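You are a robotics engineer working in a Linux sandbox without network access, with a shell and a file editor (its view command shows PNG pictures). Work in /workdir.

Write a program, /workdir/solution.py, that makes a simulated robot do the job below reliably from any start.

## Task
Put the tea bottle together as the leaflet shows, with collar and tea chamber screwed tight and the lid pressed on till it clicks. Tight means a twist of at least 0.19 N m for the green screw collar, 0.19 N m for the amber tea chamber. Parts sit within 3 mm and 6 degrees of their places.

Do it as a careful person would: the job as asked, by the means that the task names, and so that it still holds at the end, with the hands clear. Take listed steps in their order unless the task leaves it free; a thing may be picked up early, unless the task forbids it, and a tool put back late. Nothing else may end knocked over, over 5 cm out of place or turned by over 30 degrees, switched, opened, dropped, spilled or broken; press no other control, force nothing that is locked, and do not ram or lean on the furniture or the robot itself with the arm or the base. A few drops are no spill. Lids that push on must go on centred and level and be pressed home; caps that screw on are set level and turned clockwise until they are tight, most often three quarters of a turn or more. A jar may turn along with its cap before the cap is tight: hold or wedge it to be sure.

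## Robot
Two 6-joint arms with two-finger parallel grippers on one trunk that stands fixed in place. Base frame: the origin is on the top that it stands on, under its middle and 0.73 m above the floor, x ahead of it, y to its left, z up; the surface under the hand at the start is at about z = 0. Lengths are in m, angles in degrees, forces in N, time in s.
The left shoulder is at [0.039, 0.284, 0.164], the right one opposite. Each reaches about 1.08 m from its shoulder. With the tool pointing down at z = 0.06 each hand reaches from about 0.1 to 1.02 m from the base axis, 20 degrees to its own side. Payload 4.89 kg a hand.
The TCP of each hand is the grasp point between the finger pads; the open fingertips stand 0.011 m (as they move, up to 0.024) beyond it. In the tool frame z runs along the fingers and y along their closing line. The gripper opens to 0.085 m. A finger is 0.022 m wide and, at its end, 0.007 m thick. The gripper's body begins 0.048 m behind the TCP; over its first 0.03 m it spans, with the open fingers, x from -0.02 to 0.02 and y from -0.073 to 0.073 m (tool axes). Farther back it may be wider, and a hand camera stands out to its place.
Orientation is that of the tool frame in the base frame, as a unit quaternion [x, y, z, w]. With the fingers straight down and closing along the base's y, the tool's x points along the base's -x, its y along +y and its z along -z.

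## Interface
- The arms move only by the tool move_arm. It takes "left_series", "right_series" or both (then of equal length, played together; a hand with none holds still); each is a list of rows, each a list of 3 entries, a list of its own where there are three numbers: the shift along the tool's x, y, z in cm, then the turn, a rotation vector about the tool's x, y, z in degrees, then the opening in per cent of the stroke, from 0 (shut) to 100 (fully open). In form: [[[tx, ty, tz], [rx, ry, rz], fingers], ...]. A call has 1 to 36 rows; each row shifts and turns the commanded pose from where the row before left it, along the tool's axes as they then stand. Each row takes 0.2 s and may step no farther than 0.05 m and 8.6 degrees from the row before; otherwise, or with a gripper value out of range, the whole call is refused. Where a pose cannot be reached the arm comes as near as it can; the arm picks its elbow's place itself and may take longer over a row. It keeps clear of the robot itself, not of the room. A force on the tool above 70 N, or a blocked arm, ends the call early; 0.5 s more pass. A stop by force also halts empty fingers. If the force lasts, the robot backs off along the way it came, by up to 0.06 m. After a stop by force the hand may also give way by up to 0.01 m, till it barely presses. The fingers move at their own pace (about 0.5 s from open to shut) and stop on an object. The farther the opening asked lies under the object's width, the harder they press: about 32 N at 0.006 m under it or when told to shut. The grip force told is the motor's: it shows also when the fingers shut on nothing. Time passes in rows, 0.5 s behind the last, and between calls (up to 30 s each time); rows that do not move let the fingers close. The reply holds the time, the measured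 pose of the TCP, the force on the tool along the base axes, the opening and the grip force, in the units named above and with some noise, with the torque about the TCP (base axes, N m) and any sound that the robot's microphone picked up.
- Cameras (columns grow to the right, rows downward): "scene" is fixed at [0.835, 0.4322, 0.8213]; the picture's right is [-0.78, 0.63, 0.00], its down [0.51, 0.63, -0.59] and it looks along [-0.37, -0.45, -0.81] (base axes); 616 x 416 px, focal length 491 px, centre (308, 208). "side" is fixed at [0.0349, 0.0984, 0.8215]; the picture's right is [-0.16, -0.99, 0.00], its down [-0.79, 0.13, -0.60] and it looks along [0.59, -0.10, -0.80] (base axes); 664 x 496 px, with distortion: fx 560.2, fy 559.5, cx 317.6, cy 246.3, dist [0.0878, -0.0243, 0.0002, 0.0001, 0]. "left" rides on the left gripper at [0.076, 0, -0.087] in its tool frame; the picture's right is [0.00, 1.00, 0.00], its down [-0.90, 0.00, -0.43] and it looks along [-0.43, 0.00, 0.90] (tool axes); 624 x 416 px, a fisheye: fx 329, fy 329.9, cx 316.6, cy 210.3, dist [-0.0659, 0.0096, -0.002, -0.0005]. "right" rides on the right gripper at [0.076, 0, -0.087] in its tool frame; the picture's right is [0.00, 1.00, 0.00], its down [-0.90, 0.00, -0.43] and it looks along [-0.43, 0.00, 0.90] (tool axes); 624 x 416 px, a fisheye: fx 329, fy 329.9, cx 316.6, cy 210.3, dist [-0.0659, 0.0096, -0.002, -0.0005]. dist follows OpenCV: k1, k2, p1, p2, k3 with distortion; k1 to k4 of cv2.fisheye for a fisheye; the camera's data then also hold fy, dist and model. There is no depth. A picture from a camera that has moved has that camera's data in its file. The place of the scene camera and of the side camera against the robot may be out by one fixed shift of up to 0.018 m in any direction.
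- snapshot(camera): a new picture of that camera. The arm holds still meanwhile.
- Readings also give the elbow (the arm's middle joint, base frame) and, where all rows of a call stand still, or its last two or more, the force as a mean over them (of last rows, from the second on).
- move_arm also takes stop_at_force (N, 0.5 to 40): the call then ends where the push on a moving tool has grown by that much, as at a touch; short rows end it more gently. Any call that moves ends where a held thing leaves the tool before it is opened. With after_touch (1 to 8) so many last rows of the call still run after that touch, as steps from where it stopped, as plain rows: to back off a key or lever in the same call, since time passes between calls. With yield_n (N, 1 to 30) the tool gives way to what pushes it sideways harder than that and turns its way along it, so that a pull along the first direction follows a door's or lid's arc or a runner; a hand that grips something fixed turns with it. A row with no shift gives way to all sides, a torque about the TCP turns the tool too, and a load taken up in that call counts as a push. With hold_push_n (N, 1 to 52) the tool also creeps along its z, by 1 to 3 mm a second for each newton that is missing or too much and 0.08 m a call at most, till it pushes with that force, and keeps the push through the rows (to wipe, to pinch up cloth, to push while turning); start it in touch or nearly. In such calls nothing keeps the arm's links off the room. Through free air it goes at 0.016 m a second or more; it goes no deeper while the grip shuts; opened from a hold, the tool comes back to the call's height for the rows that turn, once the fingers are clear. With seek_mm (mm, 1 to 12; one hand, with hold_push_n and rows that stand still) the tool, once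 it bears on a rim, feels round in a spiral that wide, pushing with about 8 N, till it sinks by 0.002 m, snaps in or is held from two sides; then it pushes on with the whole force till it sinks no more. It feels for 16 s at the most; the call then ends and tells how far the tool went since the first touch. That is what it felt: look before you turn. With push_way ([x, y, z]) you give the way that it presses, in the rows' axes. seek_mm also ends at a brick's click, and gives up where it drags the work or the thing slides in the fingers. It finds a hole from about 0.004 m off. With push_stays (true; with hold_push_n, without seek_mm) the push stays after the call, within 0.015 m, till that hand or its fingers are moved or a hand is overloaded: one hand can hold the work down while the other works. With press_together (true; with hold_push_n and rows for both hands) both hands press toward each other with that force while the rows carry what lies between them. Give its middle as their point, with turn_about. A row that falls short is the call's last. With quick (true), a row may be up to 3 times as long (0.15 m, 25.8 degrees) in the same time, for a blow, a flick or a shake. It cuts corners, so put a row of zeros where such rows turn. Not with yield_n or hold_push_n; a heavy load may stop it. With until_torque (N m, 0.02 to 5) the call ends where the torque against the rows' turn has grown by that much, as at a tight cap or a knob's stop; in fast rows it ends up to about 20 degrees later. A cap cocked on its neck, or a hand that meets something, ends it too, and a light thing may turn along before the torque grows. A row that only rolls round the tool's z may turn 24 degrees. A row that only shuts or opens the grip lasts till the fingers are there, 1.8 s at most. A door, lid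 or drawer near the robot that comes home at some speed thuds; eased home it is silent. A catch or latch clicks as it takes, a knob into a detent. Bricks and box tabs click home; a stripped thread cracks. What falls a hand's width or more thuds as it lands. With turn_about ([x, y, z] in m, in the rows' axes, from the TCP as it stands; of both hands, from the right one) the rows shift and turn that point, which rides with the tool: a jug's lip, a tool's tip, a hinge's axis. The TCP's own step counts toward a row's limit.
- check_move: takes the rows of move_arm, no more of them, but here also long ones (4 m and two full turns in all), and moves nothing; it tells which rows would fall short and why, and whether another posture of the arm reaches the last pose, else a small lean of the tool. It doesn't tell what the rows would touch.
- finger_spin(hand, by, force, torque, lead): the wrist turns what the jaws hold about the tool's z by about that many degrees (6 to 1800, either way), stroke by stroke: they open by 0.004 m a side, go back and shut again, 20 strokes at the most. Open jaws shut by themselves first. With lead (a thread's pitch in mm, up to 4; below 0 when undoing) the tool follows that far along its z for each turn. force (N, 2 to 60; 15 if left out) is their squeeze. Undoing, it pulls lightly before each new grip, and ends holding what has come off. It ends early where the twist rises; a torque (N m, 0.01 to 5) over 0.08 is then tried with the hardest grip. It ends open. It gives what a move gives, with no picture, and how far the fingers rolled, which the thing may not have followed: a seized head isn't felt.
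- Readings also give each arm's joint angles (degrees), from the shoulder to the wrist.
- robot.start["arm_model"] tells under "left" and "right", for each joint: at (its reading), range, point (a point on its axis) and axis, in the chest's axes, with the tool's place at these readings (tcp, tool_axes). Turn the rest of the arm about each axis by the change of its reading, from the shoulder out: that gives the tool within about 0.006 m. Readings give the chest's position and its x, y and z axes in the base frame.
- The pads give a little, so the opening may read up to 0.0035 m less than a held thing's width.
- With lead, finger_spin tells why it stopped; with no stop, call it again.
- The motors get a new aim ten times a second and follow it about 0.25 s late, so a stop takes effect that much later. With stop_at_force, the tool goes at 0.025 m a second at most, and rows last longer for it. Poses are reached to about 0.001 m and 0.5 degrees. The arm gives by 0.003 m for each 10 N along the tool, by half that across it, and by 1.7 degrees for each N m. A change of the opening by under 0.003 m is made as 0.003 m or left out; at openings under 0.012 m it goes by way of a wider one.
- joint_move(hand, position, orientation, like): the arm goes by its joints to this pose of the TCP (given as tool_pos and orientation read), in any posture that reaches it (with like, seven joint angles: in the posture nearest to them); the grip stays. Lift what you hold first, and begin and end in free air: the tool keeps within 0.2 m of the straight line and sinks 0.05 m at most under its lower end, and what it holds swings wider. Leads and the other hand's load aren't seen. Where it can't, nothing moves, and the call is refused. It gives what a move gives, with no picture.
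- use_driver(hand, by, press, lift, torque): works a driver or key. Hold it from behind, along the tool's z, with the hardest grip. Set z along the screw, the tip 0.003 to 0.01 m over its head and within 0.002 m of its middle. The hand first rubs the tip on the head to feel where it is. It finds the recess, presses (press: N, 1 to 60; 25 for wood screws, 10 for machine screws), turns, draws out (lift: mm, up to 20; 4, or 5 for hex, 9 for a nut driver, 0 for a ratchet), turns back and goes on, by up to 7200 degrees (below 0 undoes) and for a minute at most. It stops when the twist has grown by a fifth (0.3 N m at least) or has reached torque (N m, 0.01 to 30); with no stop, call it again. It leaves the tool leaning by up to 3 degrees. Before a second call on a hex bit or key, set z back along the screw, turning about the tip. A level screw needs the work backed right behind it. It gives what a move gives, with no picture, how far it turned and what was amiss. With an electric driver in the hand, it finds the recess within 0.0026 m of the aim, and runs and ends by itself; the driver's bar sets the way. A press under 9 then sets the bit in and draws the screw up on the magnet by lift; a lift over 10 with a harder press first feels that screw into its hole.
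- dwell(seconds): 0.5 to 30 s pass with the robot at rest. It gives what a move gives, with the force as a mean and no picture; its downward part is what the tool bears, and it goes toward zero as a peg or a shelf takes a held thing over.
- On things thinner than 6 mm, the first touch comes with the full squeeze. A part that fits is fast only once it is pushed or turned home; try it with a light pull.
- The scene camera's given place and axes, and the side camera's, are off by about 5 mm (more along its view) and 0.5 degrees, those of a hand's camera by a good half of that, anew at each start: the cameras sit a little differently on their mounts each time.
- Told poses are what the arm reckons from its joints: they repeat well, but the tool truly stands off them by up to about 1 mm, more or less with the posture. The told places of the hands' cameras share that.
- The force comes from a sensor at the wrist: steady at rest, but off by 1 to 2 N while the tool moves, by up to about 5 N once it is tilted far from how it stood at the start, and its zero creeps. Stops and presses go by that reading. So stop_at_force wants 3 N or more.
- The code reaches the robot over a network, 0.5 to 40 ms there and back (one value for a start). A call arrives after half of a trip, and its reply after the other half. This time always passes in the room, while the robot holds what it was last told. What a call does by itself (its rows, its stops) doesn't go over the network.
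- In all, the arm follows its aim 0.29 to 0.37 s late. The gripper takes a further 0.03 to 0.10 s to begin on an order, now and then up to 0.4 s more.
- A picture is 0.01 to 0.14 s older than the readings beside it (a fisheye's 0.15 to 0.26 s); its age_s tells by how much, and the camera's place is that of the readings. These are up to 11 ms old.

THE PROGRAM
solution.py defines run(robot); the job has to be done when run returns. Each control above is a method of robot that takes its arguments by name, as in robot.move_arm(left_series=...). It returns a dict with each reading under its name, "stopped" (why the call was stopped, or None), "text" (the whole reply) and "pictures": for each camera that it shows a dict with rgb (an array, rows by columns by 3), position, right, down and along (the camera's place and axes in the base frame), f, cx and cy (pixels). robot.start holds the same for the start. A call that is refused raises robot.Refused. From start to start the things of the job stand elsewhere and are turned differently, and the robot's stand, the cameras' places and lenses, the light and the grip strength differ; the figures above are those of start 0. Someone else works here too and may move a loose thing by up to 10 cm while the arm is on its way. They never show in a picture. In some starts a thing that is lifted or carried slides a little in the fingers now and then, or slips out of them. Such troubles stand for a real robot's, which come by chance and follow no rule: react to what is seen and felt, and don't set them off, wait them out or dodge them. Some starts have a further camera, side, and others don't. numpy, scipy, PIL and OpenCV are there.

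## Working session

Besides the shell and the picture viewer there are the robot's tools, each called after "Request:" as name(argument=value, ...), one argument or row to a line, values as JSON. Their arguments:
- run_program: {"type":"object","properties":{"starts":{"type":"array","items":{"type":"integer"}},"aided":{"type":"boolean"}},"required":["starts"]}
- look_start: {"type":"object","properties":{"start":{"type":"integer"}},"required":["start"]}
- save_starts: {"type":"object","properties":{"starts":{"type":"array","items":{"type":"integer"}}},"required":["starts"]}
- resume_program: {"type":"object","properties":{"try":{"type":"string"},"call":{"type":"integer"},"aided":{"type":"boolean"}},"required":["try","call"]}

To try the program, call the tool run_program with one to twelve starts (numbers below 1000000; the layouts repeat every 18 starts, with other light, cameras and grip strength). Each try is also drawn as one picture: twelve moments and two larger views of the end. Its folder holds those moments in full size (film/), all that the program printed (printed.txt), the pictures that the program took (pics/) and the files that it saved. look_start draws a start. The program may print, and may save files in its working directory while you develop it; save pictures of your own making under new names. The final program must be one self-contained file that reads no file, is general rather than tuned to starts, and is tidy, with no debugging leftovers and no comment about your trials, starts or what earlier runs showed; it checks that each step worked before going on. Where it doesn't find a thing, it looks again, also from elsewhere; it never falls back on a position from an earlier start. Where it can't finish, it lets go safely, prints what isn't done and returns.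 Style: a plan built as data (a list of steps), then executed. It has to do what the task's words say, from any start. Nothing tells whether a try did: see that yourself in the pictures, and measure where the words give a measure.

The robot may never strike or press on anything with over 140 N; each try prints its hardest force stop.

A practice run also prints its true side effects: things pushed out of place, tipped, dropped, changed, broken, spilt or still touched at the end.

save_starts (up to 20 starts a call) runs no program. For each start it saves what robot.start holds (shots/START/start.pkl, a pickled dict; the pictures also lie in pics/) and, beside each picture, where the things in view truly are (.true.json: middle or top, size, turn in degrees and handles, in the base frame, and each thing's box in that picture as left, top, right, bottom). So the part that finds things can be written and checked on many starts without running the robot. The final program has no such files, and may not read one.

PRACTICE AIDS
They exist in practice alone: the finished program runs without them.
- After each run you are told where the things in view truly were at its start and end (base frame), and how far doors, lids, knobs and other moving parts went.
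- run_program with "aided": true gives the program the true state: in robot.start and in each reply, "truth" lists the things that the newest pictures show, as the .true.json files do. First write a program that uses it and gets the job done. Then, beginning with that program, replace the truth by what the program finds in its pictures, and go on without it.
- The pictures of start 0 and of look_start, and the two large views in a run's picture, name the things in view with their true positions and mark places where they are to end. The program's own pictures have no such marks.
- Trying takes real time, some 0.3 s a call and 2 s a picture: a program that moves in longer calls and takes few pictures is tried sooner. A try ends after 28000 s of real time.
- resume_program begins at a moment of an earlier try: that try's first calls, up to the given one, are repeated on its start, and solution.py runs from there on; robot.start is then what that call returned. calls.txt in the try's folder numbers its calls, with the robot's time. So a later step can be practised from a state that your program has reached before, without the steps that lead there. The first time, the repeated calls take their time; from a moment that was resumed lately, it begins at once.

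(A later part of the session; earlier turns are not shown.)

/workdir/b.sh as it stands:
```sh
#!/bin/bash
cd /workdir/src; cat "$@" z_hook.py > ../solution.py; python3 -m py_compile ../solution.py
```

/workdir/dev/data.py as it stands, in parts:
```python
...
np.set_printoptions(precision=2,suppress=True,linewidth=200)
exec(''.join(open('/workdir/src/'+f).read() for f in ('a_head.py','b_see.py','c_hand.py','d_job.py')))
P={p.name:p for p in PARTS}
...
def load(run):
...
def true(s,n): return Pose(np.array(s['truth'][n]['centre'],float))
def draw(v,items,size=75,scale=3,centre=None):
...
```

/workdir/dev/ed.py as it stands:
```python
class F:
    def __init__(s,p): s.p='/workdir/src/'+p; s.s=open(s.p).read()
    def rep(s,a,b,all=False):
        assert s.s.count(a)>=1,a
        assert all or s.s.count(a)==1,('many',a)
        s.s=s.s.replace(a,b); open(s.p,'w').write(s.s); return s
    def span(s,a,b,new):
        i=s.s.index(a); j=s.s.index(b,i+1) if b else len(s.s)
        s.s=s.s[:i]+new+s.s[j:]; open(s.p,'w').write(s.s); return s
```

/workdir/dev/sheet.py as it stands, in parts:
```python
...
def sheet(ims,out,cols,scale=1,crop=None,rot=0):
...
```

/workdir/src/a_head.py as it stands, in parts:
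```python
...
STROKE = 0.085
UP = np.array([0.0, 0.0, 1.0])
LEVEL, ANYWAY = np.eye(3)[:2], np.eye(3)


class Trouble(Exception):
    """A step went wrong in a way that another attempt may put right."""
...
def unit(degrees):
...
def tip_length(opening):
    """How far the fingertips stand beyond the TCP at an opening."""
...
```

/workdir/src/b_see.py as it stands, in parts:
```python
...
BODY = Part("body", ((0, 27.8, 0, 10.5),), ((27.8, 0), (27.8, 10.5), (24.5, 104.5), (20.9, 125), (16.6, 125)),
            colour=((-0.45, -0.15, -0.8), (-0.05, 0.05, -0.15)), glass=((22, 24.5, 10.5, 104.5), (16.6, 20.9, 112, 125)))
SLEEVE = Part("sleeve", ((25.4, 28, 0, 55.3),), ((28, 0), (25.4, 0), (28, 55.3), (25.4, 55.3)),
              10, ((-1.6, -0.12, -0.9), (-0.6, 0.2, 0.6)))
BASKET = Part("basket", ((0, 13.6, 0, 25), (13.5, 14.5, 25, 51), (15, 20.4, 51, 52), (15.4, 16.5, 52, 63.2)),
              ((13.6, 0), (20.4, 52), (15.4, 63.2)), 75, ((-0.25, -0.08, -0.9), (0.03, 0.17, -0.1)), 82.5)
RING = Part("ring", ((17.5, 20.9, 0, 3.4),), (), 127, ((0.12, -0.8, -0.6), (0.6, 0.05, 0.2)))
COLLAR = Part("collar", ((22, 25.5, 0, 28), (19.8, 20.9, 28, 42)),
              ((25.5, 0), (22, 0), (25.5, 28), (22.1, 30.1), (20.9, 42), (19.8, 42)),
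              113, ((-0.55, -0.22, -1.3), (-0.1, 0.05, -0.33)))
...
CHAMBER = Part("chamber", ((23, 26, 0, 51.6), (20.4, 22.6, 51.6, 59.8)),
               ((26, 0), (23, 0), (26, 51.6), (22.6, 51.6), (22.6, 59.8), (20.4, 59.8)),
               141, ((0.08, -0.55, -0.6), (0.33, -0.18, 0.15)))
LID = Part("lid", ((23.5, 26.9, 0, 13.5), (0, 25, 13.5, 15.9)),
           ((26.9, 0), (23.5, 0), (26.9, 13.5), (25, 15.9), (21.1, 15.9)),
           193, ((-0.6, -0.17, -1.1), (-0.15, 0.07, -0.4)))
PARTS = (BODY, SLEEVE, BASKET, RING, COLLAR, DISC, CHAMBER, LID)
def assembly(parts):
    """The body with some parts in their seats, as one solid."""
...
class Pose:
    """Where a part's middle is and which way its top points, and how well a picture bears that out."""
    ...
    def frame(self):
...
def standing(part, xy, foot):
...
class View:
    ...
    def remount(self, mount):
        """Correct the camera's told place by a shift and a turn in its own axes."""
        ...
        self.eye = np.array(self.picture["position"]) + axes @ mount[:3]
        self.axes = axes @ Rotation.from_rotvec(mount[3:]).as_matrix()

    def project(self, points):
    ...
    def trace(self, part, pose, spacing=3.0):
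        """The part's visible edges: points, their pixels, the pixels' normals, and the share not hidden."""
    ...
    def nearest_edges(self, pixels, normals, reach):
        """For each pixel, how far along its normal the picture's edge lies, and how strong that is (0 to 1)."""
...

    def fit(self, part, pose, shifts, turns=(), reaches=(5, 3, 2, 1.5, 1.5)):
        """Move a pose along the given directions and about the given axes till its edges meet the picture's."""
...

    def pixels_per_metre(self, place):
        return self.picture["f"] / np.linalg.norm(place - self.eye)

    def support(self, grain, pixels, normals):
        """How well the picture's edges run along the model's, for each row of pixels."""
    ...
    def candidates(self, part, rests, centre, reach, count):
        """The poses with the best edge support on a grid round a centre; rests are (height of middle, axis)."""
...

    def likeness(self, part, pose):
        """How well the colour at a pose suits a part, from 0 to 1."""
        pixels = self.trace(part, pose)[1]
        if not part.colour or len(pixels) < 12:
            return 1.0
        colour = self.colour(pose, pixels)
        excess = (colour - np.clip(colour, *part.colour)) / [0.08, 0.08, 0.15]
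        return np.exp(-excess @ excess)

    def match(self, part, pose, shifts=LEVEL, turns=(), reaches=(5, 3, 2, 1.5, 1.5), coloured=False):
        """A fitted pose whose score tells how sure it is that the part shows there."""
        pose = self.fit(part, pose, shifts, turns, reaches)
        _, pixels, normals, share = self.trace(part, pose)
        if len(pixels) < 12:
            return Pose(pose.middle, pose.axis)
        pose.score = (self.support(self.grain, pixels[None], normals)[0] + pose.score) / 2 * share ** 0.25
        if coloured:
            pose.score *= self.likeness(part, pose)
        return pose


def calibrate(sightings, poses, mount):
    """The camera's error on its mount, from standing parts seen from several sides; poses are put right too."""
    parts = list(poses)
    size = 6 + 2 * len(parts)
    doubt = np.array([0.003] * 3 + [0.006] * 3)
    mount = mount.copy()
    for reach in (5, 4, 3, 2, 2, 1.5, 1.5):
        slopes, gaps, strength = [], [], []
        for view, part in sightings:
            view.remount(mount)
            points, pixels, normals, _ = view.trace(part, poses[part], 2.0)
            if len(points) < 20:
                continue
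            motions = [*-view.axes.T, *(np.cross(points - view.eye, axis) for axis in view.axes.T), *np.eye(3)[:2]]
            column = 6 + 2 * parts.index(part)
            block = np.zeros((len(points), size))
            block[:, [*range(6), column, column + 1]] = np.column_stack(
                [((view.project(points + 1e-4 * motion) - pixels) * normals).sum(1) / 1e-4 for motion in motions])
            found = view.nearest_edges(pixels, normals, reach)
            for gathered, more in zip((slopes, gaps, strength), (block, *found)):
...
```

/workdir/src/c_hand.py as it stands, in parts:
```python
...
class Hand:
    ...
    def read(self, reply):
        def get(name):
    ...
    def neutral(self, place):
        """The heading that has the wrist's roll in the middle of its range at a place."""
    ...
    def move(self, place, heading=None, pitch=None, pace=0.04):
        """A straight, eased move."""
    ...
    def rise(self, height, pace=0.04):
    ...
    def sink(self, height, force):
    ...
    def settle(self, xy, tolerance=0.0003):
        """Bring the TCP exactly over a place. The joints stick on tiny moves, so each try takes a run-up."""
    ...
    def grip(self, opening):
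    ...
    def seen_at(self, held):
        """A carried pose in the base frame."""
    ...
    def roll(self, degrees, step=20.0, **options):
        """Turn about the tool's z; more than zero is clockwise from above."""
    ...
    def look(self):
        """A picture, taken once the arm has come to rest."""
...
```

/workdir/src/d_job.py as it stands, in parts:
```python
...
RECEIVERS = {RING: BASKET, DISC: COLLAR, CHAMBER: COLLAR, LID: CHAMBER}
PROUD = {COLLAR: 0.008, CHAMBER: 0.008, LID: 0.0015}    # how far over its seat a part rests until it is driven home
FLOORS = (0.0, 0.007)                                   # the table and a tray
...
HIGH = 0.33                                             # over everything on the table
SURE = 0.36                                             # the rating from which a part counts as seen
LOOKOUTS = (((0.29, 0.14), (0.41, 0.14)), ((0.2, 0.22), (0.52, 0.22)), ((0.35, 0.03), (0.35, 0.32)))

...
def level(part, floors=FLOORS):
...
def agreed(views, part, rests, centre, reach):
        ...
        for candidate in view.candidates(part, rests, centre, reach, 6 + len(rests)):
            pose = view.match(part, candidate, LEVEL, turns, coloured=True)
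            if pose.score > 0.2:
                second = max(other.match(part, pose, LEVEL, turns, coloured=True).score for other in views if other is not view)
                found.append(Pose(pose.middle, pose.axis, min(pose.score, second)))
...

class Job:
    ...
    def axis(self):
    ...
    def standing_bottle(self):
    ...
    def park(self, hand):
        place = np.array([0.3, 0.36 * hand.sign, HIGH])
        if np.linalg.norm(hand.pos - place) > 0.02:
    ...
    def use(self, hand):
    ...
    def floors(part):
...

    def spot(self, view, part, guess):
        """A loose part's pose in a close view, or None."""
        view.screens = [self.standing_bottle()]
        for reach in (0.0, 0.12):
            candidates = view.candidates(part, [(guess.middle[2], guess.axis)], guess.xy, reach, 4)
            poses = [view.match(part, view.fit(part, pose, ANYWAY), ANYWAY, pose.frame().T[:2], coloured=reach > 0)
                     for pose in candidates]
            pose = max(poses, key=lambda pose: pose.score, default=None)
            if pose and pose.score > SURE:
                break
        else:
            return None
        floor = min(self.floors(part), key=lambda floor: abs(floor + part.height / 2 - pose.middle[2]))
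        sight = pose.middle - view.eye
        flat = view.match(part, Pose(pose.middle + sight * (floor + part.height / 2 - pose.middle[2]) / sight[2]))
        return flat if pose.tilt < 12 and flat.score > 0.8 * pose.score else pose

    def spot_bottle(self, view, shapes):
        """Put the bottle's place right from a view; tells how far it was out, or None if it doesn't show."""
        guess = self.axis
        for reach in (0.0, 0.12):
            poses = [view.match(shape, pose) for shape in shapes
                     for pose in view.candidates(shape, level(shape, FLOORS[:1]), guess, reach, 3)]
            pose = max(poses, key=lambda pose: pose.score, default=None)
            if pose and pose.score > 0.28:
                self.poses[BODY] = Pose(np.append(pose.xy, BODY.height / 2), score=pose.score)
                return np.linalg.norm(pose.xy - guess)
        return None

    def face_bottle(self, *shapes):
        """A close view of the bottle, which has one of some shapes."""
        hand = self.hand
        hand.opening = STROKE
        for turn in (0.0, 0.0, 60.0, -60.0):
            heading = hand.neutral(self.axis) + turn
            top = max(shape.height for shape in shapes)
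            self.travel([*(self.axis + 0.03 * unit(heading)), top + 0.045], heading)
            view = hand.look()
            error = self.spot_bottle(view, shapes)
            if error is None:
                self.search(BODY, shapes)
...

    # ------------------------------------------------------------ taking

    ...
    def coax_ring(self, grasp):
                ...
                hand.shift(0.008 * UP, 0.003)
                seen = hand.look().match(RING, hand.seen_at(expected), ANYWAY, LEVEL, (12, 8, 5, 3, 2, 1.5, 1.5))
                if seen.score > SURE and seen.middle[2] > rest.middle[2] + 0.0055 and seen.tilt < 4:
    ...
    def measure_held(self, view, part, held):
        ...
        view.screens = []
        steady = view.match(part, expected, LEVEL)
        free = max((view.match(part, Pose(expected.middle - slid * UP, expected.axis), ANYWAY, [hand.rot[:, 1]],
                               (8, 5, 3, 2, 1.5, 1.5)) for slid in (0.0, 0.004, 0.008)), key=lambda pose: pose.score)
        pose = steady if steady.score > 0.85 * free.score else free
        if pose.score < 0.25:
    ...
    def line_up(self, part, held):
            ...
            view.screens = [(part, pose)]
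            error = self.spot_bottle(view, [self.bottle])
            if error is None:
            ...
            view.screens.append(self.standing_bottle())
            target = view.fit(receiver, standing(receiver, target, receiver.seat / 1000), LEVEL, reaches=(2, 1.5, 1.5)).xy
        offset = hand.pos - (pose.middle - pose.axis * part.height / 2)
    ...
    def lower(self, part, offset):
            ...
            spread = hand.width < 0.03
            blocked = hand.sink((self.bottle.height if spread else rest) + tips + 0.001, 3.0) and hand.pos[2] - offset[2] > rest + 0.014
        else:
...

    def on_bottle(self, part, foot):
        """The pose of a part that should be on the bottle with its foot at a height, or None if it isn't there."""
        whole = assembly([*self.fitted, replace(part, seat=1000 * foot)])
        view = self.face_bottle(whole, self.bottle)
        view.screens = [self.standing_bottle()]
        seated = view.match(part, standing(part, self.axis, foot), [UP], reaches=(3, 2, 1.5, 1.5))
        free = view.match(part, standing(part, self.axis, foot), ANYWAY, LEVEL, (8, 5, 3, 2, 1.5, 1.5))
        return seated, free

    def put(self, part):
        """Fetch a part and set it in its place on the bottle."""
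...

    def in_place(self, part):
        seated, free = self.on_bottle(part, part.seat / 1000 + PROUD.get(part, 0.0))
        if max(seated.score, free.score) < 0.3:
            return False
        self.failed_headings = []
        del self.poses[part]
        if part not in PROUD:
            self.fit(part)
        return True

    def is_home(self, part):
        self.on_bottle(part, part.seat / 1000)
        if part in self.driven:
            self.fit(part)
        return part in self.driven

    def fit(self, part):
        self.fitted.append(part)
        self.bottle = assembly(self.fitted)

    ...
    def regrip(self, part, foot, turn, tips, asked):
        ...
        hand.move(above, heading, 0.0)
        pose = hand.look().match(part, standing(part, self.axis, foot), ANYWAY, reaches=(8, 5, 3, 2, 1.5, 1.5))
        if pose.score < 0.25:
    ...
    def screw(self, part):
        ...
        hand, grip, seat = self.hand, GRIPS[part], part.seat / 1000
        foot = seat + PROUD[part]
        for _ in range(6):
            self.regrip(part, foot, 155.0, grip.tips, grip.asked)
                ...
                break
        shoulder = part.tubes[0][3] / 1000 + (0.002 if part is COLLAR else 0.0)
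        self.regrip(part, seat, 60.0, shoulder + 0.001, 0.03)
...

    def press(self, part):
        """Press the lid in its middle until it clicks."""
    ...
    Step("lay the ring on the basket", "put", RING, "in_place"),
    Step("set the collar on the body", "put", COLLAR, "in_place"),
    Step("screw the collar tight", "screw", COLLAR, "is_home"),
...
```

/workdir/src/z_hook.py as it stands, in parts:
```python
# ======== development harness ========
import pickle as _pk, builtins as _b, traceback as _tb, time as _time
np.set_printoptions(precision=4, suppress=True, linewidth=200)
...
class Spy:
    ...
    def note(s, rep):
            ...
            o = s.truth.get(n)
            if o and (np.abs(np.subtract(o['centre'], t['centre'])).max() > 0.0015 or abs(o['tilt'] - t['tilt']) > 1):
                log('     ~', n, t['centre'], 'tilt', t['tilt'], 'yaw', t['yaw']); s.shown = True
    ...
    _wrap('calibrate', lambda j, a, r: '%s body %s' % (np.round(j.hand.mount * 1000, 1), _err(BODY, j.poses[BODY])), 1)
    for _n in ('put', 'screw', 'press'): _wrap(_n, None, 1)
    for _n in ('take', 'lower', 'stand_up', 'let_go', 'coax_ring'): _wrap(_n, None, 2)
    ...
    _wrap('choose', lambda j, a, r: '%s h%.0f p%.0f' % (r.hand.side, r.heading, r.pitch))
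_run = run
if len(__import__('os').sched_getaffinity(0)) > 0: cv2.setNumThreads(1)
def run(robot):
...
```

```bash
cd /workdir/dev && python3 - <<'EOF'
from ed import F
f=F('b_see.py')
f.span("    def fit(self, part, pose, shifts","    def pixels_per_metre",'''    def misfit(self, part, pose, reach, motions):
        """Rows along a part's edges: how far the picture's edge lies off, its strength, and what each motion does."""
        points, pixels, normals, _ = self.trace(part, pose, 2.0)
        if len(points) < 20:
            return np.zeros((0, 2 + len(motions(points))))
        slopes = [((self.project(points + 1e-4 * motion) - pixels) * normals).sum(1) / 1e-4 for motion in motions(points)]
        return np.column_stack([*self.nearest_edges(pixels, normals, reach), *slopes])

''')
f.span("    def likeness(self, part, pose):",None,'''    def likeness(self, part, pose):
        """How well the colour at a pose suits a part, from 0 to 1."""
        pixels = self.trace(part, pose)[1]
        if not part.colour or len(pixels) < 12:
            return 1.0
        colour = self.colour(pose, pixels)
        excess = (colour - np.clip(colour, *part.colour)) / [0.08, 0.08, 0.15]
        return np.exp(-excess @ excess)

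    def rating(self, part, pose):
        """How sure it is, by its edges, that a part shows at a pose."""
        _, pixels, normals, share = self.trace(part, pose, 2.5)
        if len(pixels) < 15:
            return 0.0
        gaps, strength = self.nearest_edges(pixels, normals, 1.5)
        closeness = np.mean(strength * np.exp(-0.5 * (gaps / 0.7) ** 2))
        return (self.support(self.grain, pixels[None], normals)[0] + closeness) / 2 * share ** 0.25


def robust_step(rows, reach, stiffness, offset=0.0):
    """The amounts of the motions that close the gaps best, with stray edges counting little."""
    gaps, strength, slopes = rows[:, 0], rows[:, 1], rows[:, 2:]
    step = np.zeros(slopes.shape[1])
    for _ in range(4):
        weighted = slopes.T * strength ** 2 / (1 + ((gaps - slopes @ step) / (0.3 * reach)) ** 2)
        step = np.linalg.solve(weighted @ slopes + np.eye(len(step)) * stiffness, weighted @ gaps - stiffness * offset)
    return step


def match(views, part, pose, shifts=LEVEL, turns=(), widest=5, coloured=False):
    """Move a pose along some directions and about some axes till its edges meet those in the views, and rate it."""
    pose = Pose(pose.middle.copy(), pose.axis.copy())
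    shifts, turns = np.reshape(shifts, (-1, 3)), np.reshape(turns, (-1, 3)) / part.radius

    def motions(points):
        return [*shifts, *(np.cross(turn, points - pose.middle) for turn in turns)]

    for reach in REACHES[REACHES <= widest]:
        step = robust_step(np.vstack([view.misfit(part, pose, reach, motions) for view in views]), reach, 1e4)
        pose.middle += step[:len(shifts)] @ shifts
        pose.axis = Rotation.from_rotvec(step[len(shifts):] @ turns).apply(pose.axis)
    pose.score = np.mean([view.rating(part, pose) * (view.likeness(part, pose) if coloured else 1.0) for view in views])
    return pose


def best(poses):
    return max(poses, key=lambda pose: pose.score, default=Pose(np.zeros(3)))


def calibrate(sightings, poses, mount):
    """The camera's error on its mount, from standing parts seen from several sides; poses are put right too."""
    parts = list(poses)
    stiffness = np.array([0.003 ** -2] * 3 + [0.006 ** -2] * 3 + [1e3] * 2 * len(parts))
    for reach in (5, 5, 4, 4, 3, 3, 2, 2, 2, 1.5, 1.5, 1.5):
        rows = []
        for view, part in sightings:
            view.remount(mount)
            rows.append(view.misfit(part, poses[part], reach, lambda points: [
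                *-view.axes.T, *(np.cross(points - view.eye, axis) for axis in view.axes.T),
                *(way * (other is part) for other in parts for way in LEVEL)]))
        step = robust_step(np.vstack(rows), reach, stiffness, np.append(mount, np.zeros(2 * len(parts))))
        mount = mount + step[:6]
        for part, shift in zip(parts, step[6:].reshape(-1, 2)):
            poses[part].middle[:2] += shift
    for view, _ in sightings:
        view.remount(mount)
    return mount
''')
f.rep('''        self.axes = axes @ Rotation''','''        self.axes = axes @ Rotation''')
f=F('a_head.py')
f.rep("LEVEL, ANYWAY = np.eye(3)[:2], np.eye(3)\n","LEVEL, ANYWAY = np.eye(3)[:2], np.eye(3)\nREACHES = np.array([12, 8, 5, 3, 2, 1.5, 1.5])      # pixels searched for an edge in the rounds of a fit\n")
f=F('d_job.py')
f.rep("((0.35, 0.03), (0.35, 0.32)))","((0.35, 0.03), (0.38, 0.28)))")
f.rep("place = np.array([0.3, 0.36 * hand.sign, HIGH])","place = np.array([0.47, 0.29 * hand.sign, HIGH + 0.02])")
f.rep("pose = view.match(part, candidate, LEVEL, turns, coloured=True)","pose = match([view], part, candidate, LEVEL, turns, coloured=True)")
f.rep("other.match(part, pose, LEVEL, turns, coloured=True).score","match([other], part, pose, LEVEL, turns, coloured=True).score")
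f.span("    def spot(self, view, part, guess):","    # ------------------------------------------------------------ taking",'''    def spot(self, view, part, guess):
        """A loose part's pose in a close view, or None."""
        view.screens = [self.standing_bottle()]
        for reach in (0.0, 0.12):
            poses = [match([view], part, pose, ANYWAY) for pose in view.candidates(part, [(guess.middle[2], guess.axis)], guess.xy, reach, 4)]
            pose = best(match([view], part, pose, ANYWAY, pose.frame().T[:2], coloured=reach > 0) for pose in poses)
            if pose.score > SURE:
                break
        else:
            return None
        floor = min(self.floors(part), key=lambda floor: abs(floor + part.height / 2 - pose.middle[2]))
        sight = pose.middle - view.eye
        flat = match([view], part, Pose(pose.middle + sight * (floor + part.height / 2 - pose.middle[2]) / sight[2]))
        return flat if pose.tilt < 12 and flat.score > 0.8 * pose.score else pose

    def spot_bottle(self, views, shapes):
        """Put the bottle's place right from some views; tells how far it was out, or None if it doesn't show."""
        guess = self.axis
        for reach in (0.0, 0.12):
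            pose = best(match(views, shape, pose) for shape in shapes
                        for pose in views[0].candidates(shape, level(shape, FLOORS[:1]), guess, reach, 3))
            if pose.score > 0.28:
                self.poses[BODY] = Pose(np.append(pose.xy, BODY.height / 2), score=pose.score)
                return np.linalg.norm(pose.xy - guess)
        return None

    def face_bottle(self, shapes, turns):
        """Close views from some sides of the bottle, which has one of some shapes."""
        hand = self.hand
        hand.opening = STROKE
        for _ in range(4):
            views = []
            for heading in hand.neutral(self.axis) + np.array(turns):
                place = [*(self.axis + 0.02 * unit(heading)), max(shape.height for shape in shapes) + 0.045]
                (hand.move if views else self.travel)(place, heading, 0.0)
                views.append(hand.look())
            error = self.spot_bottle(views, shapes)
            if error is None:
                self.search(BODY, shapes)
            elif error < 0.008:
                return views
        raise Trouble("the bottle doesn't show clearly")

    def calibrate(self, side):
        """Learn how a hand's camera sits on its mount, by looking at the body from several sides."""
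        hand = self.use(self.hands[side == "right"])
        self.face_bottle([BODY], [-120.0])
        views = []
        for turn, back, height in ((-120, 0.0, 0.17), (0, 0.06, 0.19), (120, 0.0, 0.17), (60, -0.03, 0.28)):
            heading = hand.neutral(self.axis) + turn
            hand.move([*(self.axis - back * unit(heading)), height], heading)
            views.append(hand.look())

        def body_places():
            return np.array([best(match([view], BODY, pose) for pose in view.candidates(
                BODY, level(BODY, FLOORS[:1]), self.axis, 0.0, 1)).xy for view in views])

        # a camera that sits off its told place shows the body off by a step that turns with the tool
        terms = np.vstack([np.hstack([np.eye(2), view.tool_rot[:2, :2]]) for view in views])
        place, step = np.linalg.lstsq(terms, body_places().ravel())[0].reshape(2, 2)
        mount = hand.mount - np.append(views[0].axes.T @ views[0].tool_rot[:, :2] @ step, np.zeros(3))
        for view in views:
            view.remount(mount)
        poses = {part: Pose(pose.middle.copy()) for part, pose in self.poses.items()} | {BODY: standing(BODY, place, 0.0)}
        sightings = [(view, part) for view in views for part, pose in poses.items()
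                     if part is BODY or view.trace(part, pose)[3] > 0.8 and match([view], part, pose).score > SURE]
        mount = calibrate(sightings, poses, mount)
        if np.linalg.norm(body_places() - poses[BODY].xy, axis=1).max() > 0.001:
            raise Trouble(f"the {side} camera's views of the body don't agree")
        hand.mount = mount
        self.poses.update(poses)

''')
f.rep("hand.look().match(RING, hand.seen_at(expected), ANYWAY, LEVEL, (12, 8, 5, 3, 2, 1.5, 1.5))","match([hand.look()], RING, hand.seen_at(expected), ANYWAY, LEVEL, 12)")
f.rep("steady = view.match(part, expected, LEVEL)","steady = match([view], part, expected)")
f.span("        free = max((view.match(part, Pose(expected","        pose = steady if",'''        free = best(match([view], part, Pose(expected.middle - slid * UP, expected.axis), ANYWAY, [hand.rot[:, 1]], 8)
                    for slid in (0.0, 0.004, 0.008))
''')
f.rep("self.spot_bottle(view, [self.bottle])","self.spot_bottle([view], [self.bottle])")
f.rep("view.fit(receiver, standing(receiver, target, receiver.seat / 1000), LEVEL, reaches=(2, 1.5, 1.5)).xy","match([view], receiver, standing(receiver, target, receiver.seat / 1000), widest=2).xy")
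f.span("    def on_bottle(self, part, foot):","    def put(self, part):",'''    def on_bottle(self, part, foot):
        """The pose of a part that should be on the bottle with its foot at a height or a little over it."""
        whole = assembly([*self.fitted, replace(part, seat=1000 * foot)])
        views = self.face_bottle([whole, self.bottle], [-50.0, 50.0])
        for view in views:
            view.screens = [self.standing_bottle()]
        return best(match(views, part, standing(part, self.axis, foot + over), ANYWAY, LEVEL, 8, coloured=part is RING)
                    for over in (0.0, 0.005, 0.01))

''')
f.span("    def in_place(self, part):","    def fit(self, part):",'''    def in_place(self, part):
        pose = self.on_bottle(part, part.seat / 1000 + PROUD.get(part, 0.0))
        if pose.score < 0.28:
            return False
        self.failed_headings = []
        del self.poses[part]
        if part not in PROUD:
            self.fit(part)
        return True

    def is_home(self, part):
        pose = self.on_bottle(part, part.seat / 1000)
        if part is RING and pose.middle[2] < 0.1305:
            self.driven.add(part)
        if part in self.driven:
            self.fit(part)
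        return part in self.driven

''')
f.rep("PROUD = {COLLAR: 0.008, CHAMBER: 0.008, LID: 0.0015}    # how far","PROUD = {RING: 0.009, COLLAR: 0.008, CHAMBER: 0.008, LID: 0.0015}    # how far")
f.rep("blocked = hand.sink((self.bottle.height if spread else rest) + tips + 0.001, 3.0) and hand.pos[2] - offset[2] > rest + 0.014","blocked = hand.sink((self.bottle.height if spread else part.seat / 1000) + tips + 0.001, 3.0) and hand.pos[2] - offset[2] > rest + 0.005")
f.rep("pose = hand.look().match(part, standing(part, self.axis, foot), ANYWAY, reaches=(8, 5, 3, 2, 1.5, 1.5))","pose = match([hand.look()], part, standing(part, self.axis, foot), ANYWAY, widest=8)")
f.rep('''    def press(self, part):''','''    def ease_down(self, part):
        """Push the ring down the basket's neck with the fingertips, from several sides."""
        hand, opening = self.hand, 0.0362
        above = self.bottle.height + part.height + tip_length(opening) + 0.004
        for turn in (45.0, -45.0):
            hand.opening = opening
            hand.move([*self.axis, above], hand.neutral(self.axis) + turn)
            hand.settle(self.axis)
            hand.sink(part.seat / 1000 + part.height + tip_length(opening) - 0.001, 12.0)
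            hand.rise(above)

    def press(self, part):''')
f.rep('''    Step("set the collar on''','''    Step("push the ring down", "ease_down", RING, "is_home"),
    Step("set the collar on''')
f.span("        foot = seat + PROUD[part]\n","        shoulder = part.tubes",'''        foot, torque = seat + PROUD[part], 0.12
        for _ in range(6):
            foot = self.regrip(part, foot, 155.0, grip.tips, grip.asked)
            begin = hand.pos[2]
            hand.roll(310.0, 12.0, hold_push_n=14.0, until_torque=torque)
            snug = "torque" in (hand.stopped or "")
            foot = max(seat, foot + hand.pos[2] - begin)
            self.poses[BODY] = standing(BODY, hand.pos[:2], 0.0)
            hand.grip(grip.clear)
            hand.shift(0.012 * UP)
            if snug and foot < seat + 0.0025:
                break
            torque += 0.03 * snug
''')
f=F('z_hook.py')
f.rep("for _n in ('put', 'screw', 'press')","for _n in ('put', 'screw', 'press', 'ease_down')")
f.rep("_run = run\n",'''_states = []
def _state(j):
    return dict(poses={p.name: (q.middle.tolist(), q.axis.tolist()) for p, q in j.poses.items()}, fitted=[p.name for p in j.fitted], mounts=[h.mount.tolist() for h in j.hands], hand=j.hand.side,
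                driven=[p.name for p in j.driven], opening=[h.opening for h in j.hands], extra={k: getattr(j, k).tolist() for k in ('ground',) if hasattr(j, k)})
if 'perform' in globals():
    _perform = perform
    def perform(job, step):
        if RESUME and not _states:
            P = {p.name: p for p in PARTS}
            job.poses = {P[n]: Pose(np.array(a), np.array(b)) for n, (a, b) in RESUME['poses'].items()}
            for n in RESUME['fitted'][1:]: job.fit(P[n])
            for h, m, o in zip(job.hands, RESUME['mounts'], RESUME['opening']): h.mount = np.array(m); h.opening = o
            job.hand = job.hands[RESUME['hand'] == 'right']; job.driven = {P[n] for n in RESUME['driven']}
            for k, v in RESUME['extra'].items(): setattr(job, k, np.array(v))
            SPY.n = RESUME['n']
        _states.append(dict(_state(job), title=step.title, n=SPY.n)); _pk.dump(_states, open('states.pkl', 'wb'))
        return _perform(job, step)
    if RESUME:
        _i = [s.title for s in PLAN].index(RESUME['title']); PLAN = PLAN[_i:_i + RESUME['count']]
_run = run
''')
f.rep("import pickle as _pk","RESUME = None\nimport pickle as _pk")
f.rep("max() > 0.0015 or","max() > (0.0005 if n in ('leaflet', 'grey', 'cream') else 0.0015) or")
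EOF
cat > ../rs.py <<'EOF'
# rs.py RUN title-part count: build a resuming solution
import sys,pickle,subprocess
subprocess.run('./b.sh a_head.py b_see.py c_hand.py d_job.py',shell=True,cwd='/workdir')
st=[s for s in pickle.load(open(f'/workdir/runs/{sys.argv[1]}/states.pkl','rb')) if sys.argv[2] in s['title']][0]
st['count']=int(sys.argv[3]) if len(sys.argv)>3 else 99
s=open('/workdir/solution.py').read().replace('RESUME = None','RESUME = '+repr(st)); open('/workdir/solution.py','w').write(s); print(st['title'],'call',st['n'])
EOF
cd .. && ./b.sh a_head.py b_see.py c_hand.py d_job.py && grep -n '\.match(\|\.fit(' src/d_job.py; python3 -c "import numpy; print(numpy.__version__)"
cd dev; cat > t1.py <<'EOF'
from data import *
import time
S=load('026_start0'); m=np.array([-0.1,-2.3,-3.1,0,6.6,-4.7])/1000
for tag,n in (('take basket','basket'),('line_up ring','ring'),('on_bottle ring','ring')):
    k=[s for s in S if s['tag']==tag][-1]; v=view(k,m); t=time.time(); q=match([v],P[n],true(k,n),ANYWAY,LEVEL,coloured=True); print(n,q.score,(q.middle-true(k,n).middle)*1000,time.time()-t)
EOF
python3 t1.py
```

```text
464:            self.fit(part)
472:            self.fit(part)
2.3.5
basket 0.5317805031093299 [-1.52 -0.02  1.91] 0.015062093734741211
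ring 0.690831538924376 [-0.67 -0.05  0.7 ] 0.010854244232177734
ring 0.6710799689930599 [-1.39 -0.43  1.94] 0.006991386413574219
```

Request:
run_program(
  starts=[3,1,7],
  aided=true,
)

```text
start 3: the program ran to its end; ended at 424 s after 314 calls; force stops 0; side effects: none; picture: runs/027_start3/film.png
truly, at the start (base frame, m): tea bottle body middle [0.186, 0.005, 0.063], turned -65.0 degrees; teal grip sleeve middle [0.264, 0.227, 0.034], turned -100.0 degrees; steel strainer basket middle [0.251, 0.152, 0.038], turned -100.0 degrees; orange seal ring middle [0.153, 0.169, 0.021], turned -100.0 degrees; steel sieve disc middle [0.124, -0.231, 0.022], turned -89.0 degrees; green screw collar middle [0.122, -0.155, 0.028], turned -89.0 degrees; amber tea chamber middle [0.222, -0.153, 0.037], turned -89.0 degrees; tea bottle lid middle [0.224, -0.229, 0.015], turned -89.0 degrees; tea bottle leaflet middle [0.526, 0.037, 0.133], turned -101.0 degrees
truly, at the end (base frame, m): tea bottle body middle [0.186, 0.005, 0.063], turned -65.0 degrees; teal grip sleeve middle [0.186, 0.005, 0.038], turned -142.0 degrees; steel strainer basket middle [0.185, 0.006, 0.107], turned -127.0 degrees; orange seal ring middle [0.185, 0.005, 0.129], turned -108.0 degrees; steel sieve disc middle [0.124, -0.231, 0.022], turned -89.0 degrees; green screw collar middle [0.122, -0.155, 0.028], turned -89.0 degrees; amber tea chamber middle [0.222, -0.153, 0.037], turned -89.0 degrees; tea bottle lid middle [0.224, -0.229, 0.015], turned -89.0 degrees; tea bottle leaflet middle [0.526, 0.037, 0.133], turned -101.0 degrees; yellow t-shirt middle [0.383, 0.535, 0.011], its own corners (two of the hem, then the upper outer ends) [[0.493, 0.563,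 0.013], [0.492, 0.487, 0.008], [0.413, 0.469, 0.009], [0.413, 0.598, 0.011]], the middle of its top edge [0.495, 0.54, 0.009], 28% lying open; grey tea bottle tray middle [0.208, 0.198, 0.012], turned -100.0 degrees
not done: push the ring down; set the collar on the body; screw the collar tight; lay the disc in the collar; set the chamber on the collar; screw the chamber tight; set the lid on the chamber; press the lid home

start 1: the program ran to its end; ended at 689 s after 499 calls; force stops 0; side effects: none; picture: runs/027_start1/film.png
truly, at the start (base frame, m): tea bottle body middle [0.543, -0.083, 0.063], turned 100.0 degrees; teal grip sleeve middle [0.463, -0.289, 0.034], turned 87.0 degrees; steel strainer basket middle [0.468, -0.213, 0.038], turned 87.0 degrees; orange seal ring middle [0.568, -0.219, 0.021], turned 87.0 degrees; steel sieve disc middle [0.562, 0.185, 0.022], turned 90.0 degrees; green screw collar middle [0.561, 0.109, 0.028], turned 90.0 degrees; amber tea chamber middle [0.461, 0.11, 0.037], turned 90.0 degrees; tea bottle lid middle [0.462, 0.186, 0.015], turned 90.0 degrees; cream tea bottle tray middle [0.511, 0.148, 0.007], turned 90.0 degrees; grey tea bottle tray middle [0.516, -0.254, 0.012], turned 87.0 degrees; tea bottle leaflet middle [0.244, 0.074, 0.133], turned 85.0 degrees
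truly, at the end (base frame, m): tea bottle body middle [0.557, -0.09, 0.063], turned 23.0 degrees; teal grip sleeve middle [0.556, -0.09, 0.038], turned 73.0 degrees; steel strainer basket middle [0.556, -0.09, 0.106], turned -75.0 degrees; orange seal ring middle [0.556, -0.09, 0.129], turned -63.0 degrees; steel sieve disc middle [0.557, -0.09, 0.156], turned 8.0 degrees; green screw collar middle [0.557, -0.09, 0.134], turned -40.0 degrees; amber tea chamber middle [0.557, -0.09, 0.171], turned 17.0 degrees; tea bottle lid middle [0.557, -0.09, 0.201], turned 67.0 degrees; grey tea bottle tray middle [0.516, -0.254, 0.012], turned 87.0 degrees; cream tea bottle tray middle [0.511, 0.148, 0.007], turned 90.0 degrees; tea bottle leaflet middle [0.244, 0.074, 0.133], turned 85.0 degrees
the bottle is put together

start 7: the program ran to its end; ended at 401 s after 300 calls; force stops 0; side effects: none; picture: runs/027_start7/film.png
truly, at the start (base frame, m): tea bottle body middle [0.184, 0.04, 0.063], turned -54.0 degrees; teal grip sleeve middle [0.238, 0.235, 0.034], turned -94.0 degrees; steel strainer basket middle [0.233, 0.159, 0.038], turned -94.0 degrees; orange seal ring middle [0.133, 0.166, 0.021], turned -94.0 degrees; steel sieve disc middle [0.143, -0.234, 0.022], turned -91.0 degrees; green screw collar middle [0.145, -0.158, 0.028], turned -91.0 degrees; amber tea chamber middle [0.245, -0.16, 0.037], turned -91.0 degrees; tea bottle lid middle [0.243, -0.236, 0.015], turned -91.0 degrees; tea bottle leaflet middle [0.478, -0.06, 0.133], turned -105.0 degrees
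truly, at the end (base frame, m): tea bottle body middle [0.184, 0.04, 0.063], turned -54.0 degrees; teal grip sleeve middle [0.183, 0.04, 0.038], turned -143.0 degrees; steel strainer basket middle [0.183, 0.039, 0.107], turned -117.0 degrees; orange seal ring middle [0.183, 0.039, 0.13], turned -97.0 degrees; steel sieve disc middle [0.143, -0.234, 0.022], turned -91.0 degrees; green screw collar middle [0.145, -0.158, 0.028], turned -91.0 degrees; amber tea chamber middle [0.245, -0.16, 0.037], turned -91.0 degrees; tea bottle lid middle [0.243, -0.236, 0.015], turned -91.0 degrees; tea bottle leaflet middle [0.478, -0.06, 0.133], turned -105.0 degrees; yellow t-shirt middle [0.383, 0.535, 0.011], its own corners (two of the hem, then the upper outer ends) [[0.493, 0.563, 0.013], [0.492, 0.487, 0.008], [0.413, 0.469, 0.009], [0.413, 0.598, 0.011]], the middle of its top edge [0.495, 0.54, 0.009], 28% lying open
not done: push the ring down; set the collar on the body; screw the collar tight; lay the disc in the collar; set the chamber on the collar; screw the chamber tight; set the lid on the chamber; press the lid home
```

```bash
cd /workdir && cat > e.sh <<'EOF'
#!/bin/bash
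# e.sh run [from] [to]: on_bottle/calibrate/print lines
sed -n "/${2:-=====}/,/${3:-zzz}/p" /workdir/runs/$1/log.txt | grep '> on_bottle\|> calib\|PRINT\|> search\|None\|> regrip\|Error\|~ leaflet\|~ grey\|~ cream' | sed 's/^     > //; s/  */ /g; s/\[ /[/g; s/ \]/]/g; s/ ttilt 0//; s/on_bottle //' | cut -c1-150
EOF
chmod +x e.sh; for r in 027_start3 027_start1 027_start7; do echo == $r; ./e.sh $r; done; sed -n '/===== ease_down/,/-- on_bottle/p' runs/027_start3/log.txt | grep -v 'snap \|     > ' | head -24 | cut -c1-120
```

```text
== 027_start3
calibrate left [0.7 2.7 -0.9 1.7 2.3 -1.7] body [185.2 4.8 62.5] tilt 0.0 sc 0.00 ERR [-0.8 -0.2 -0.5]
calibrate right [-4.1 -1.7 -1. -3. 6.1 -3.] body [185.7 5.7 62.5] tilt 0.0 sc 0.00 ERR [-0.3 0.7 -0.5]
sleeve [185.4 4.4 37.9] tilt 0.1 sc 0.48 ERR [-0.6 -0.6 -0.1]
basket [185.1 4.1 107.7] tilt 0.4 sc 0.60 ERR [0.1 0.1 0.7]
ring [184.5 4.5 137.8] tilt 1.7 sc 0.59 ERR [-0.5 0.5 0.8] ttilt 1
ring [186.1 3.2 135.6] tilt 7.7 sc 0.31 ERR [1.1 -0.8 4.6]
ring [186.4 3.4 136.7] tilt 5.2 sc 0.40 ERR [1.4 -1.6 6.7]
ring [186.5 3.7 136.] tilt 4.2 sc 0.30 ERR [1.5 -1.3 6.]
ring [186.6 3.8 135.7] tilt 3.6 sc 0.35 ERR [1.6 -1.2 6.7]
ring [186.6 3.9 136.2] tilt 4.4 sc 0.35 ERR [1.6 -1.1 7.2]
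PRINT not done: push the ring down; set the collar on the body; screw the collar tight; lay the disc in the collar; set the chamber on the collar; scr
== 027_start1
calibrate left [3.3 1.1 -3.6 -4.1 -4.1 -3.] body [543.5 -84.5 62.5] tilt 0.0 sc 0.00 ERR [0.5 -1.5 -0.5]
calibrate right [0.9 -0.3 -1.8 0.7 10.5 0.3] body [542.3 -83.2 62.5] tilt 0.0 sc 0.00 ERR [-0.7 -0.2 -0.5]
sleeve [542.2 -83.6 38.1] tilt 0.5 sc 0.51 ERR [-0.8 0.4 0.1]
basket [542.4 -83.5 106.8] tilt 1.3 sc 0.55 ERR [-1.6 -0.5 -0.2]
ring [542.8 -83. 137.5] tilt 2.9 sc 0.65 ERR [-1.2 0. 0.5]
ring [542.6 -82.9 137.2] tilt 5.9 sc 0.49 ERR [-0.4 1.1 4.2] ttilt 11
ring [541.8 -84.1 129.4] tilt 2.1 sc 0.48 ERR [-1.2 -0.1 -0.6]
collar [543.8 -85.3 143.] tilt 0.3 sc 0.57 ERR [0.8 -1.3 1.]
regrip collar 0.12215332771194974 want 121.0
regrip collar 0.11879521969020253 want 118.7
regrip collar 0.11547014765907886 want 115.6
regrip collar 0.11345940489060759 want 113.0
collar [550.2 -88.3 134.4] tilt 0.2 sc 0.56 ERR [0.2 -1.3 0.4]
disc [550.5 -88.4 155.8] tilt 3.7 sc 0.45 ERR [0.5 -1.4 -0.2] ttilt 3
chamber [549.6 -88.4 179.5] tilt 0.4 sc 0.50 ERR [0.6 -1.4 0.5]
regrip chamber 0.15032869022286105 want 149.0
regrip chamber 0.14682857139564745 want 146.6
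regrip chamber 0.1434979459764706 want 143.6
regrip chamber 0.1422649275673925 want 141.0
chamber [557.1 -91. 171.5] tilt 0.2 sc 0.51 ERR [0.1 -1. 0.5]
lid [556.9 -90.8 203.] tilt 0.4 sc 0.63 ERR [-0.1 -1.8 1.]
lid [557.2 -91. 202.] tilt 0.3 sc 0.63 ERR [0.2 -1. 1.]
PRINT the bottle is put together
== 027_start7
calibrate left [-1.4 -2.6 -3.7 3.9 3.3 -1.7] body [182.4 39.3 62.5] tilt 0.0 sc 0.00 ERR [-1.6 -0.7 -0.5]
calibrate right [0.6 1. 1.2 -1.6 0.4 -2.5] body [183.9 40.7 62.5] tilt 0.0 sc 0.00 ERR [-0.1 0.7 -0.5]
sleeve [182.3 39.7 38.1] tilt 0.5 sc 0.46 ERR [-0.7 -0.3 0.1]
basket [182.6 38.7 108.] tilt 0.4 sc 0.55 ERR [-0.4 -0.3 1.]
ring [183.4 39.8 139.] tilt 4.3 sc 0.50 ERR [1.4 -0.2 4.] ttilt 12
ring [181.6 39.7 132.3] tilt 0.5 sc 0.32 ERR [-0.4 -0.3 1.3] ttilt 1
ring [181.4 39.5 132.8] tilt 0.6 sc 0.32 ERR [-0.6 0.5 1.8]
ring [181.6 39.2 132.5] tilt 0.3 sc 0.32 ERR [-1.4 0.2 1.5]
ring [181.9 39.4 132.3] tilt 0.4 sc 0.34 ERR [-1.1 0.4 1.3]
ring [181.8 39.1 132.2] tilt 0.5 sc 0.31 ERR [-1.2 0.1 2.2]
PRINT not done: push the ring down; set the collar on the body; screw the collar tight; lay the disc in the collar; set the chamber on the collar; scr
===== ease_down ring
#204 t275 L n1 | 184.7 3.7 169.4 h170 l0.1 F[-0.6,0.4,0.3] T0.01 c36.2 w36.3 g0.0 
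#205 t277 L n3 | 185.1 4.7 169.1 h170 l0.1 F[-0.3,0.2,0.3] T0.00 c36.2 w36.3 g0.1 
#206 t278 L n4 saf=12.0| 185.9 3.9 155.8 h170 l0.1 F[-0.6,0.7,7.4] T0.02 c36.2 w36.3 g0.1 
     ~ ring [0.185,0.004,0.131] tilt 2 yaw -109.0
#207 t279 L n1 | 185.7 5.1 165.8 h170 l0.1 F[-0.3,0.3,-0.3] T-0.01 c36.2 w36.3 g0.0 
#208 t283 L n15 | 185.6 5.1 169.2 h80 l0.2 F[-0.3,0.5,0.0] T-0.01 c36.2 w36.3 g0.2 
#209 t284 L n3 | 185.3 4.2 169.0 h80 l0.4 F[-0.4,0.0,0.3] T0.00 c36.2 w36.3 g0.0 
#210 t285 L n3 | 185.6 4.7 168.9 h80 l0.4 F[-0.3,0.2,0.3] T0.00 c36.2 w36.3 g0.0 
#211 t286 L n3 | 184.7 4.9 168.8 h80 l0.4 F[-0.5,0.2,0.1] T0.00 c36.2 w36.3 g0.2 
#212 t288 L n3 | 185.6 4.5 168.6 h80 l0.4 F[-0.4,0.0,0.3] T0.01 c36.2 w36.3 g0.0 
#213 t289 L n3 | 185.4 4.6 168.3 h80 l0.4 F[-0.3,0.3,0.3] T0.01 c36.2 w36.3 g0.0 
#214 t291 L n4 saf=12.0| 185.7 4.2 155.6 h80 l0.3 F[-1.2,1.3,6.7] T0.01 c36.2 w36.3 g0.4 
     ~ ring [0.185,0.004,0.131] tilt 0 yaw -109.0
#215 t291 L n1 | 185.4 4.5 166.3 h80 l0.3 F[-0.1,0.5,0.1] T-0.01 c36.2 w36.3 g0.0 
-- on_bottle ring
===== ease_down ring
#224 t302 L n1 | 184.9 5.1 168.6 h170 l0.2 F[-0.8,0.4,0.3] T0.01 c36.2 w36.3 g0.0 
#225 t303 L n3 | 184.8 4.9 168.7 h170 l0.2 F[-0.2,0.1,0.2] T0.00 c36.2 w36.3 g0.1 
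#226 t304 L n3 | 185.9 4.7 168.8 h170 l0.2 F[-0.5,0.5,0.6] T0.02 c36.2 w36.3 g0.0 
#227 t306 L n3 | 184.6 5.0 168.6 h170 l0.2 F[-0.2,0.4,0.6] T0.01 c36.2 w36.3 g0.0 
#228 t307 L n3 | 185.8 4.8 168.7 h170 l0.2 F[-0.7,0.0,0.4] T0.01 c36.2 w36.3 g0.1 
#229 t308 L n3 | 184.9 4.8 168.7 h170 l0.2 F[-0.3,0.2,0.6] T-0.01 c36.2 w36.3 g0.0 
#230 t309 L n3 | 185.9 4.4 168.8 h170 l0.2 F[-0.3,0.2,0.8] T0.00 c36.2 w36.3 g0.0 
```

```bash
cd /workdir/dev && cat >> data.py <<'EOF'
def mounts(run):
    st=pickle.load(open(f'/workdir/runs/{run}/states.pkl','rb'))[-1]
    return dict(left=np.array(st['mounts'][0]),right=np.array(st['mounts'][1]))
def views(run,tag):
    M=mounts(run); out=[]
    for s in load(run):
        if s['tag']==tag: v=view(s,M[s['cam']]); v.s=s; out.append(v)
    return out
EOF
cat > t1.py <<'EOF'
from data import *
ims=[]
for run,ks in (('027_start3',(2,3,10,11)),('027_start7',(0,1,10,11))):
  V=views(run,'on_bottle ring')
  for k in ks:
    v=V[k]; p=true(v.s,'ring'); v.screens=[(assembly([BODY,SLEEVE,BASKET]),standing(assembly([BODY,SLEEVE,BASKET]),true(v.s,'body').xy,0))]
    q=match([v],RING,p,LEVEL); print(k,p.middle*1000,q.score,v.likeness(RING,q),v.colour(q,v.trace(RING,q)[1]))
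    ims.append(draw(v,[(RING,q)],60,3.3))
sheet(ims,'../v/a.png',4)
EOF
python3 t1.py
```

```text
2 [185.   4. 131.] 0.578941424140408 1.0 [ 0.48 -0.48 -0.48]
3 [185.   4. 131.] 0.5938305562312539 0.007500088093197785 [ 0.49 -0.55 -0.93]
10 [185.   5. 129.] 0.5345855603733792 1.0 [ 0.45 -0.47 -0.24]
11 [185.   5. 129.] 0.5176532578249355 0.1784670993404144 [ 0.42 -0.58 -0.8 ]
0 [182.  40. 135.] 0.4889779287687724 1.0 [ 0.44 -0.57 -0.24]
1 [182.  40. 135.] 0.48327555724739385 1.0 [ 0.48 -0.51 -0.53]
10 [183.  39. 130.] 0.44649168373070225 1.0 [ 0.47 -0.49 -0.38]
11 [183.  39. 130.] 0.5657095630614242 0.36169829357712957 [ 0.48 -0.36 -0.75]
```

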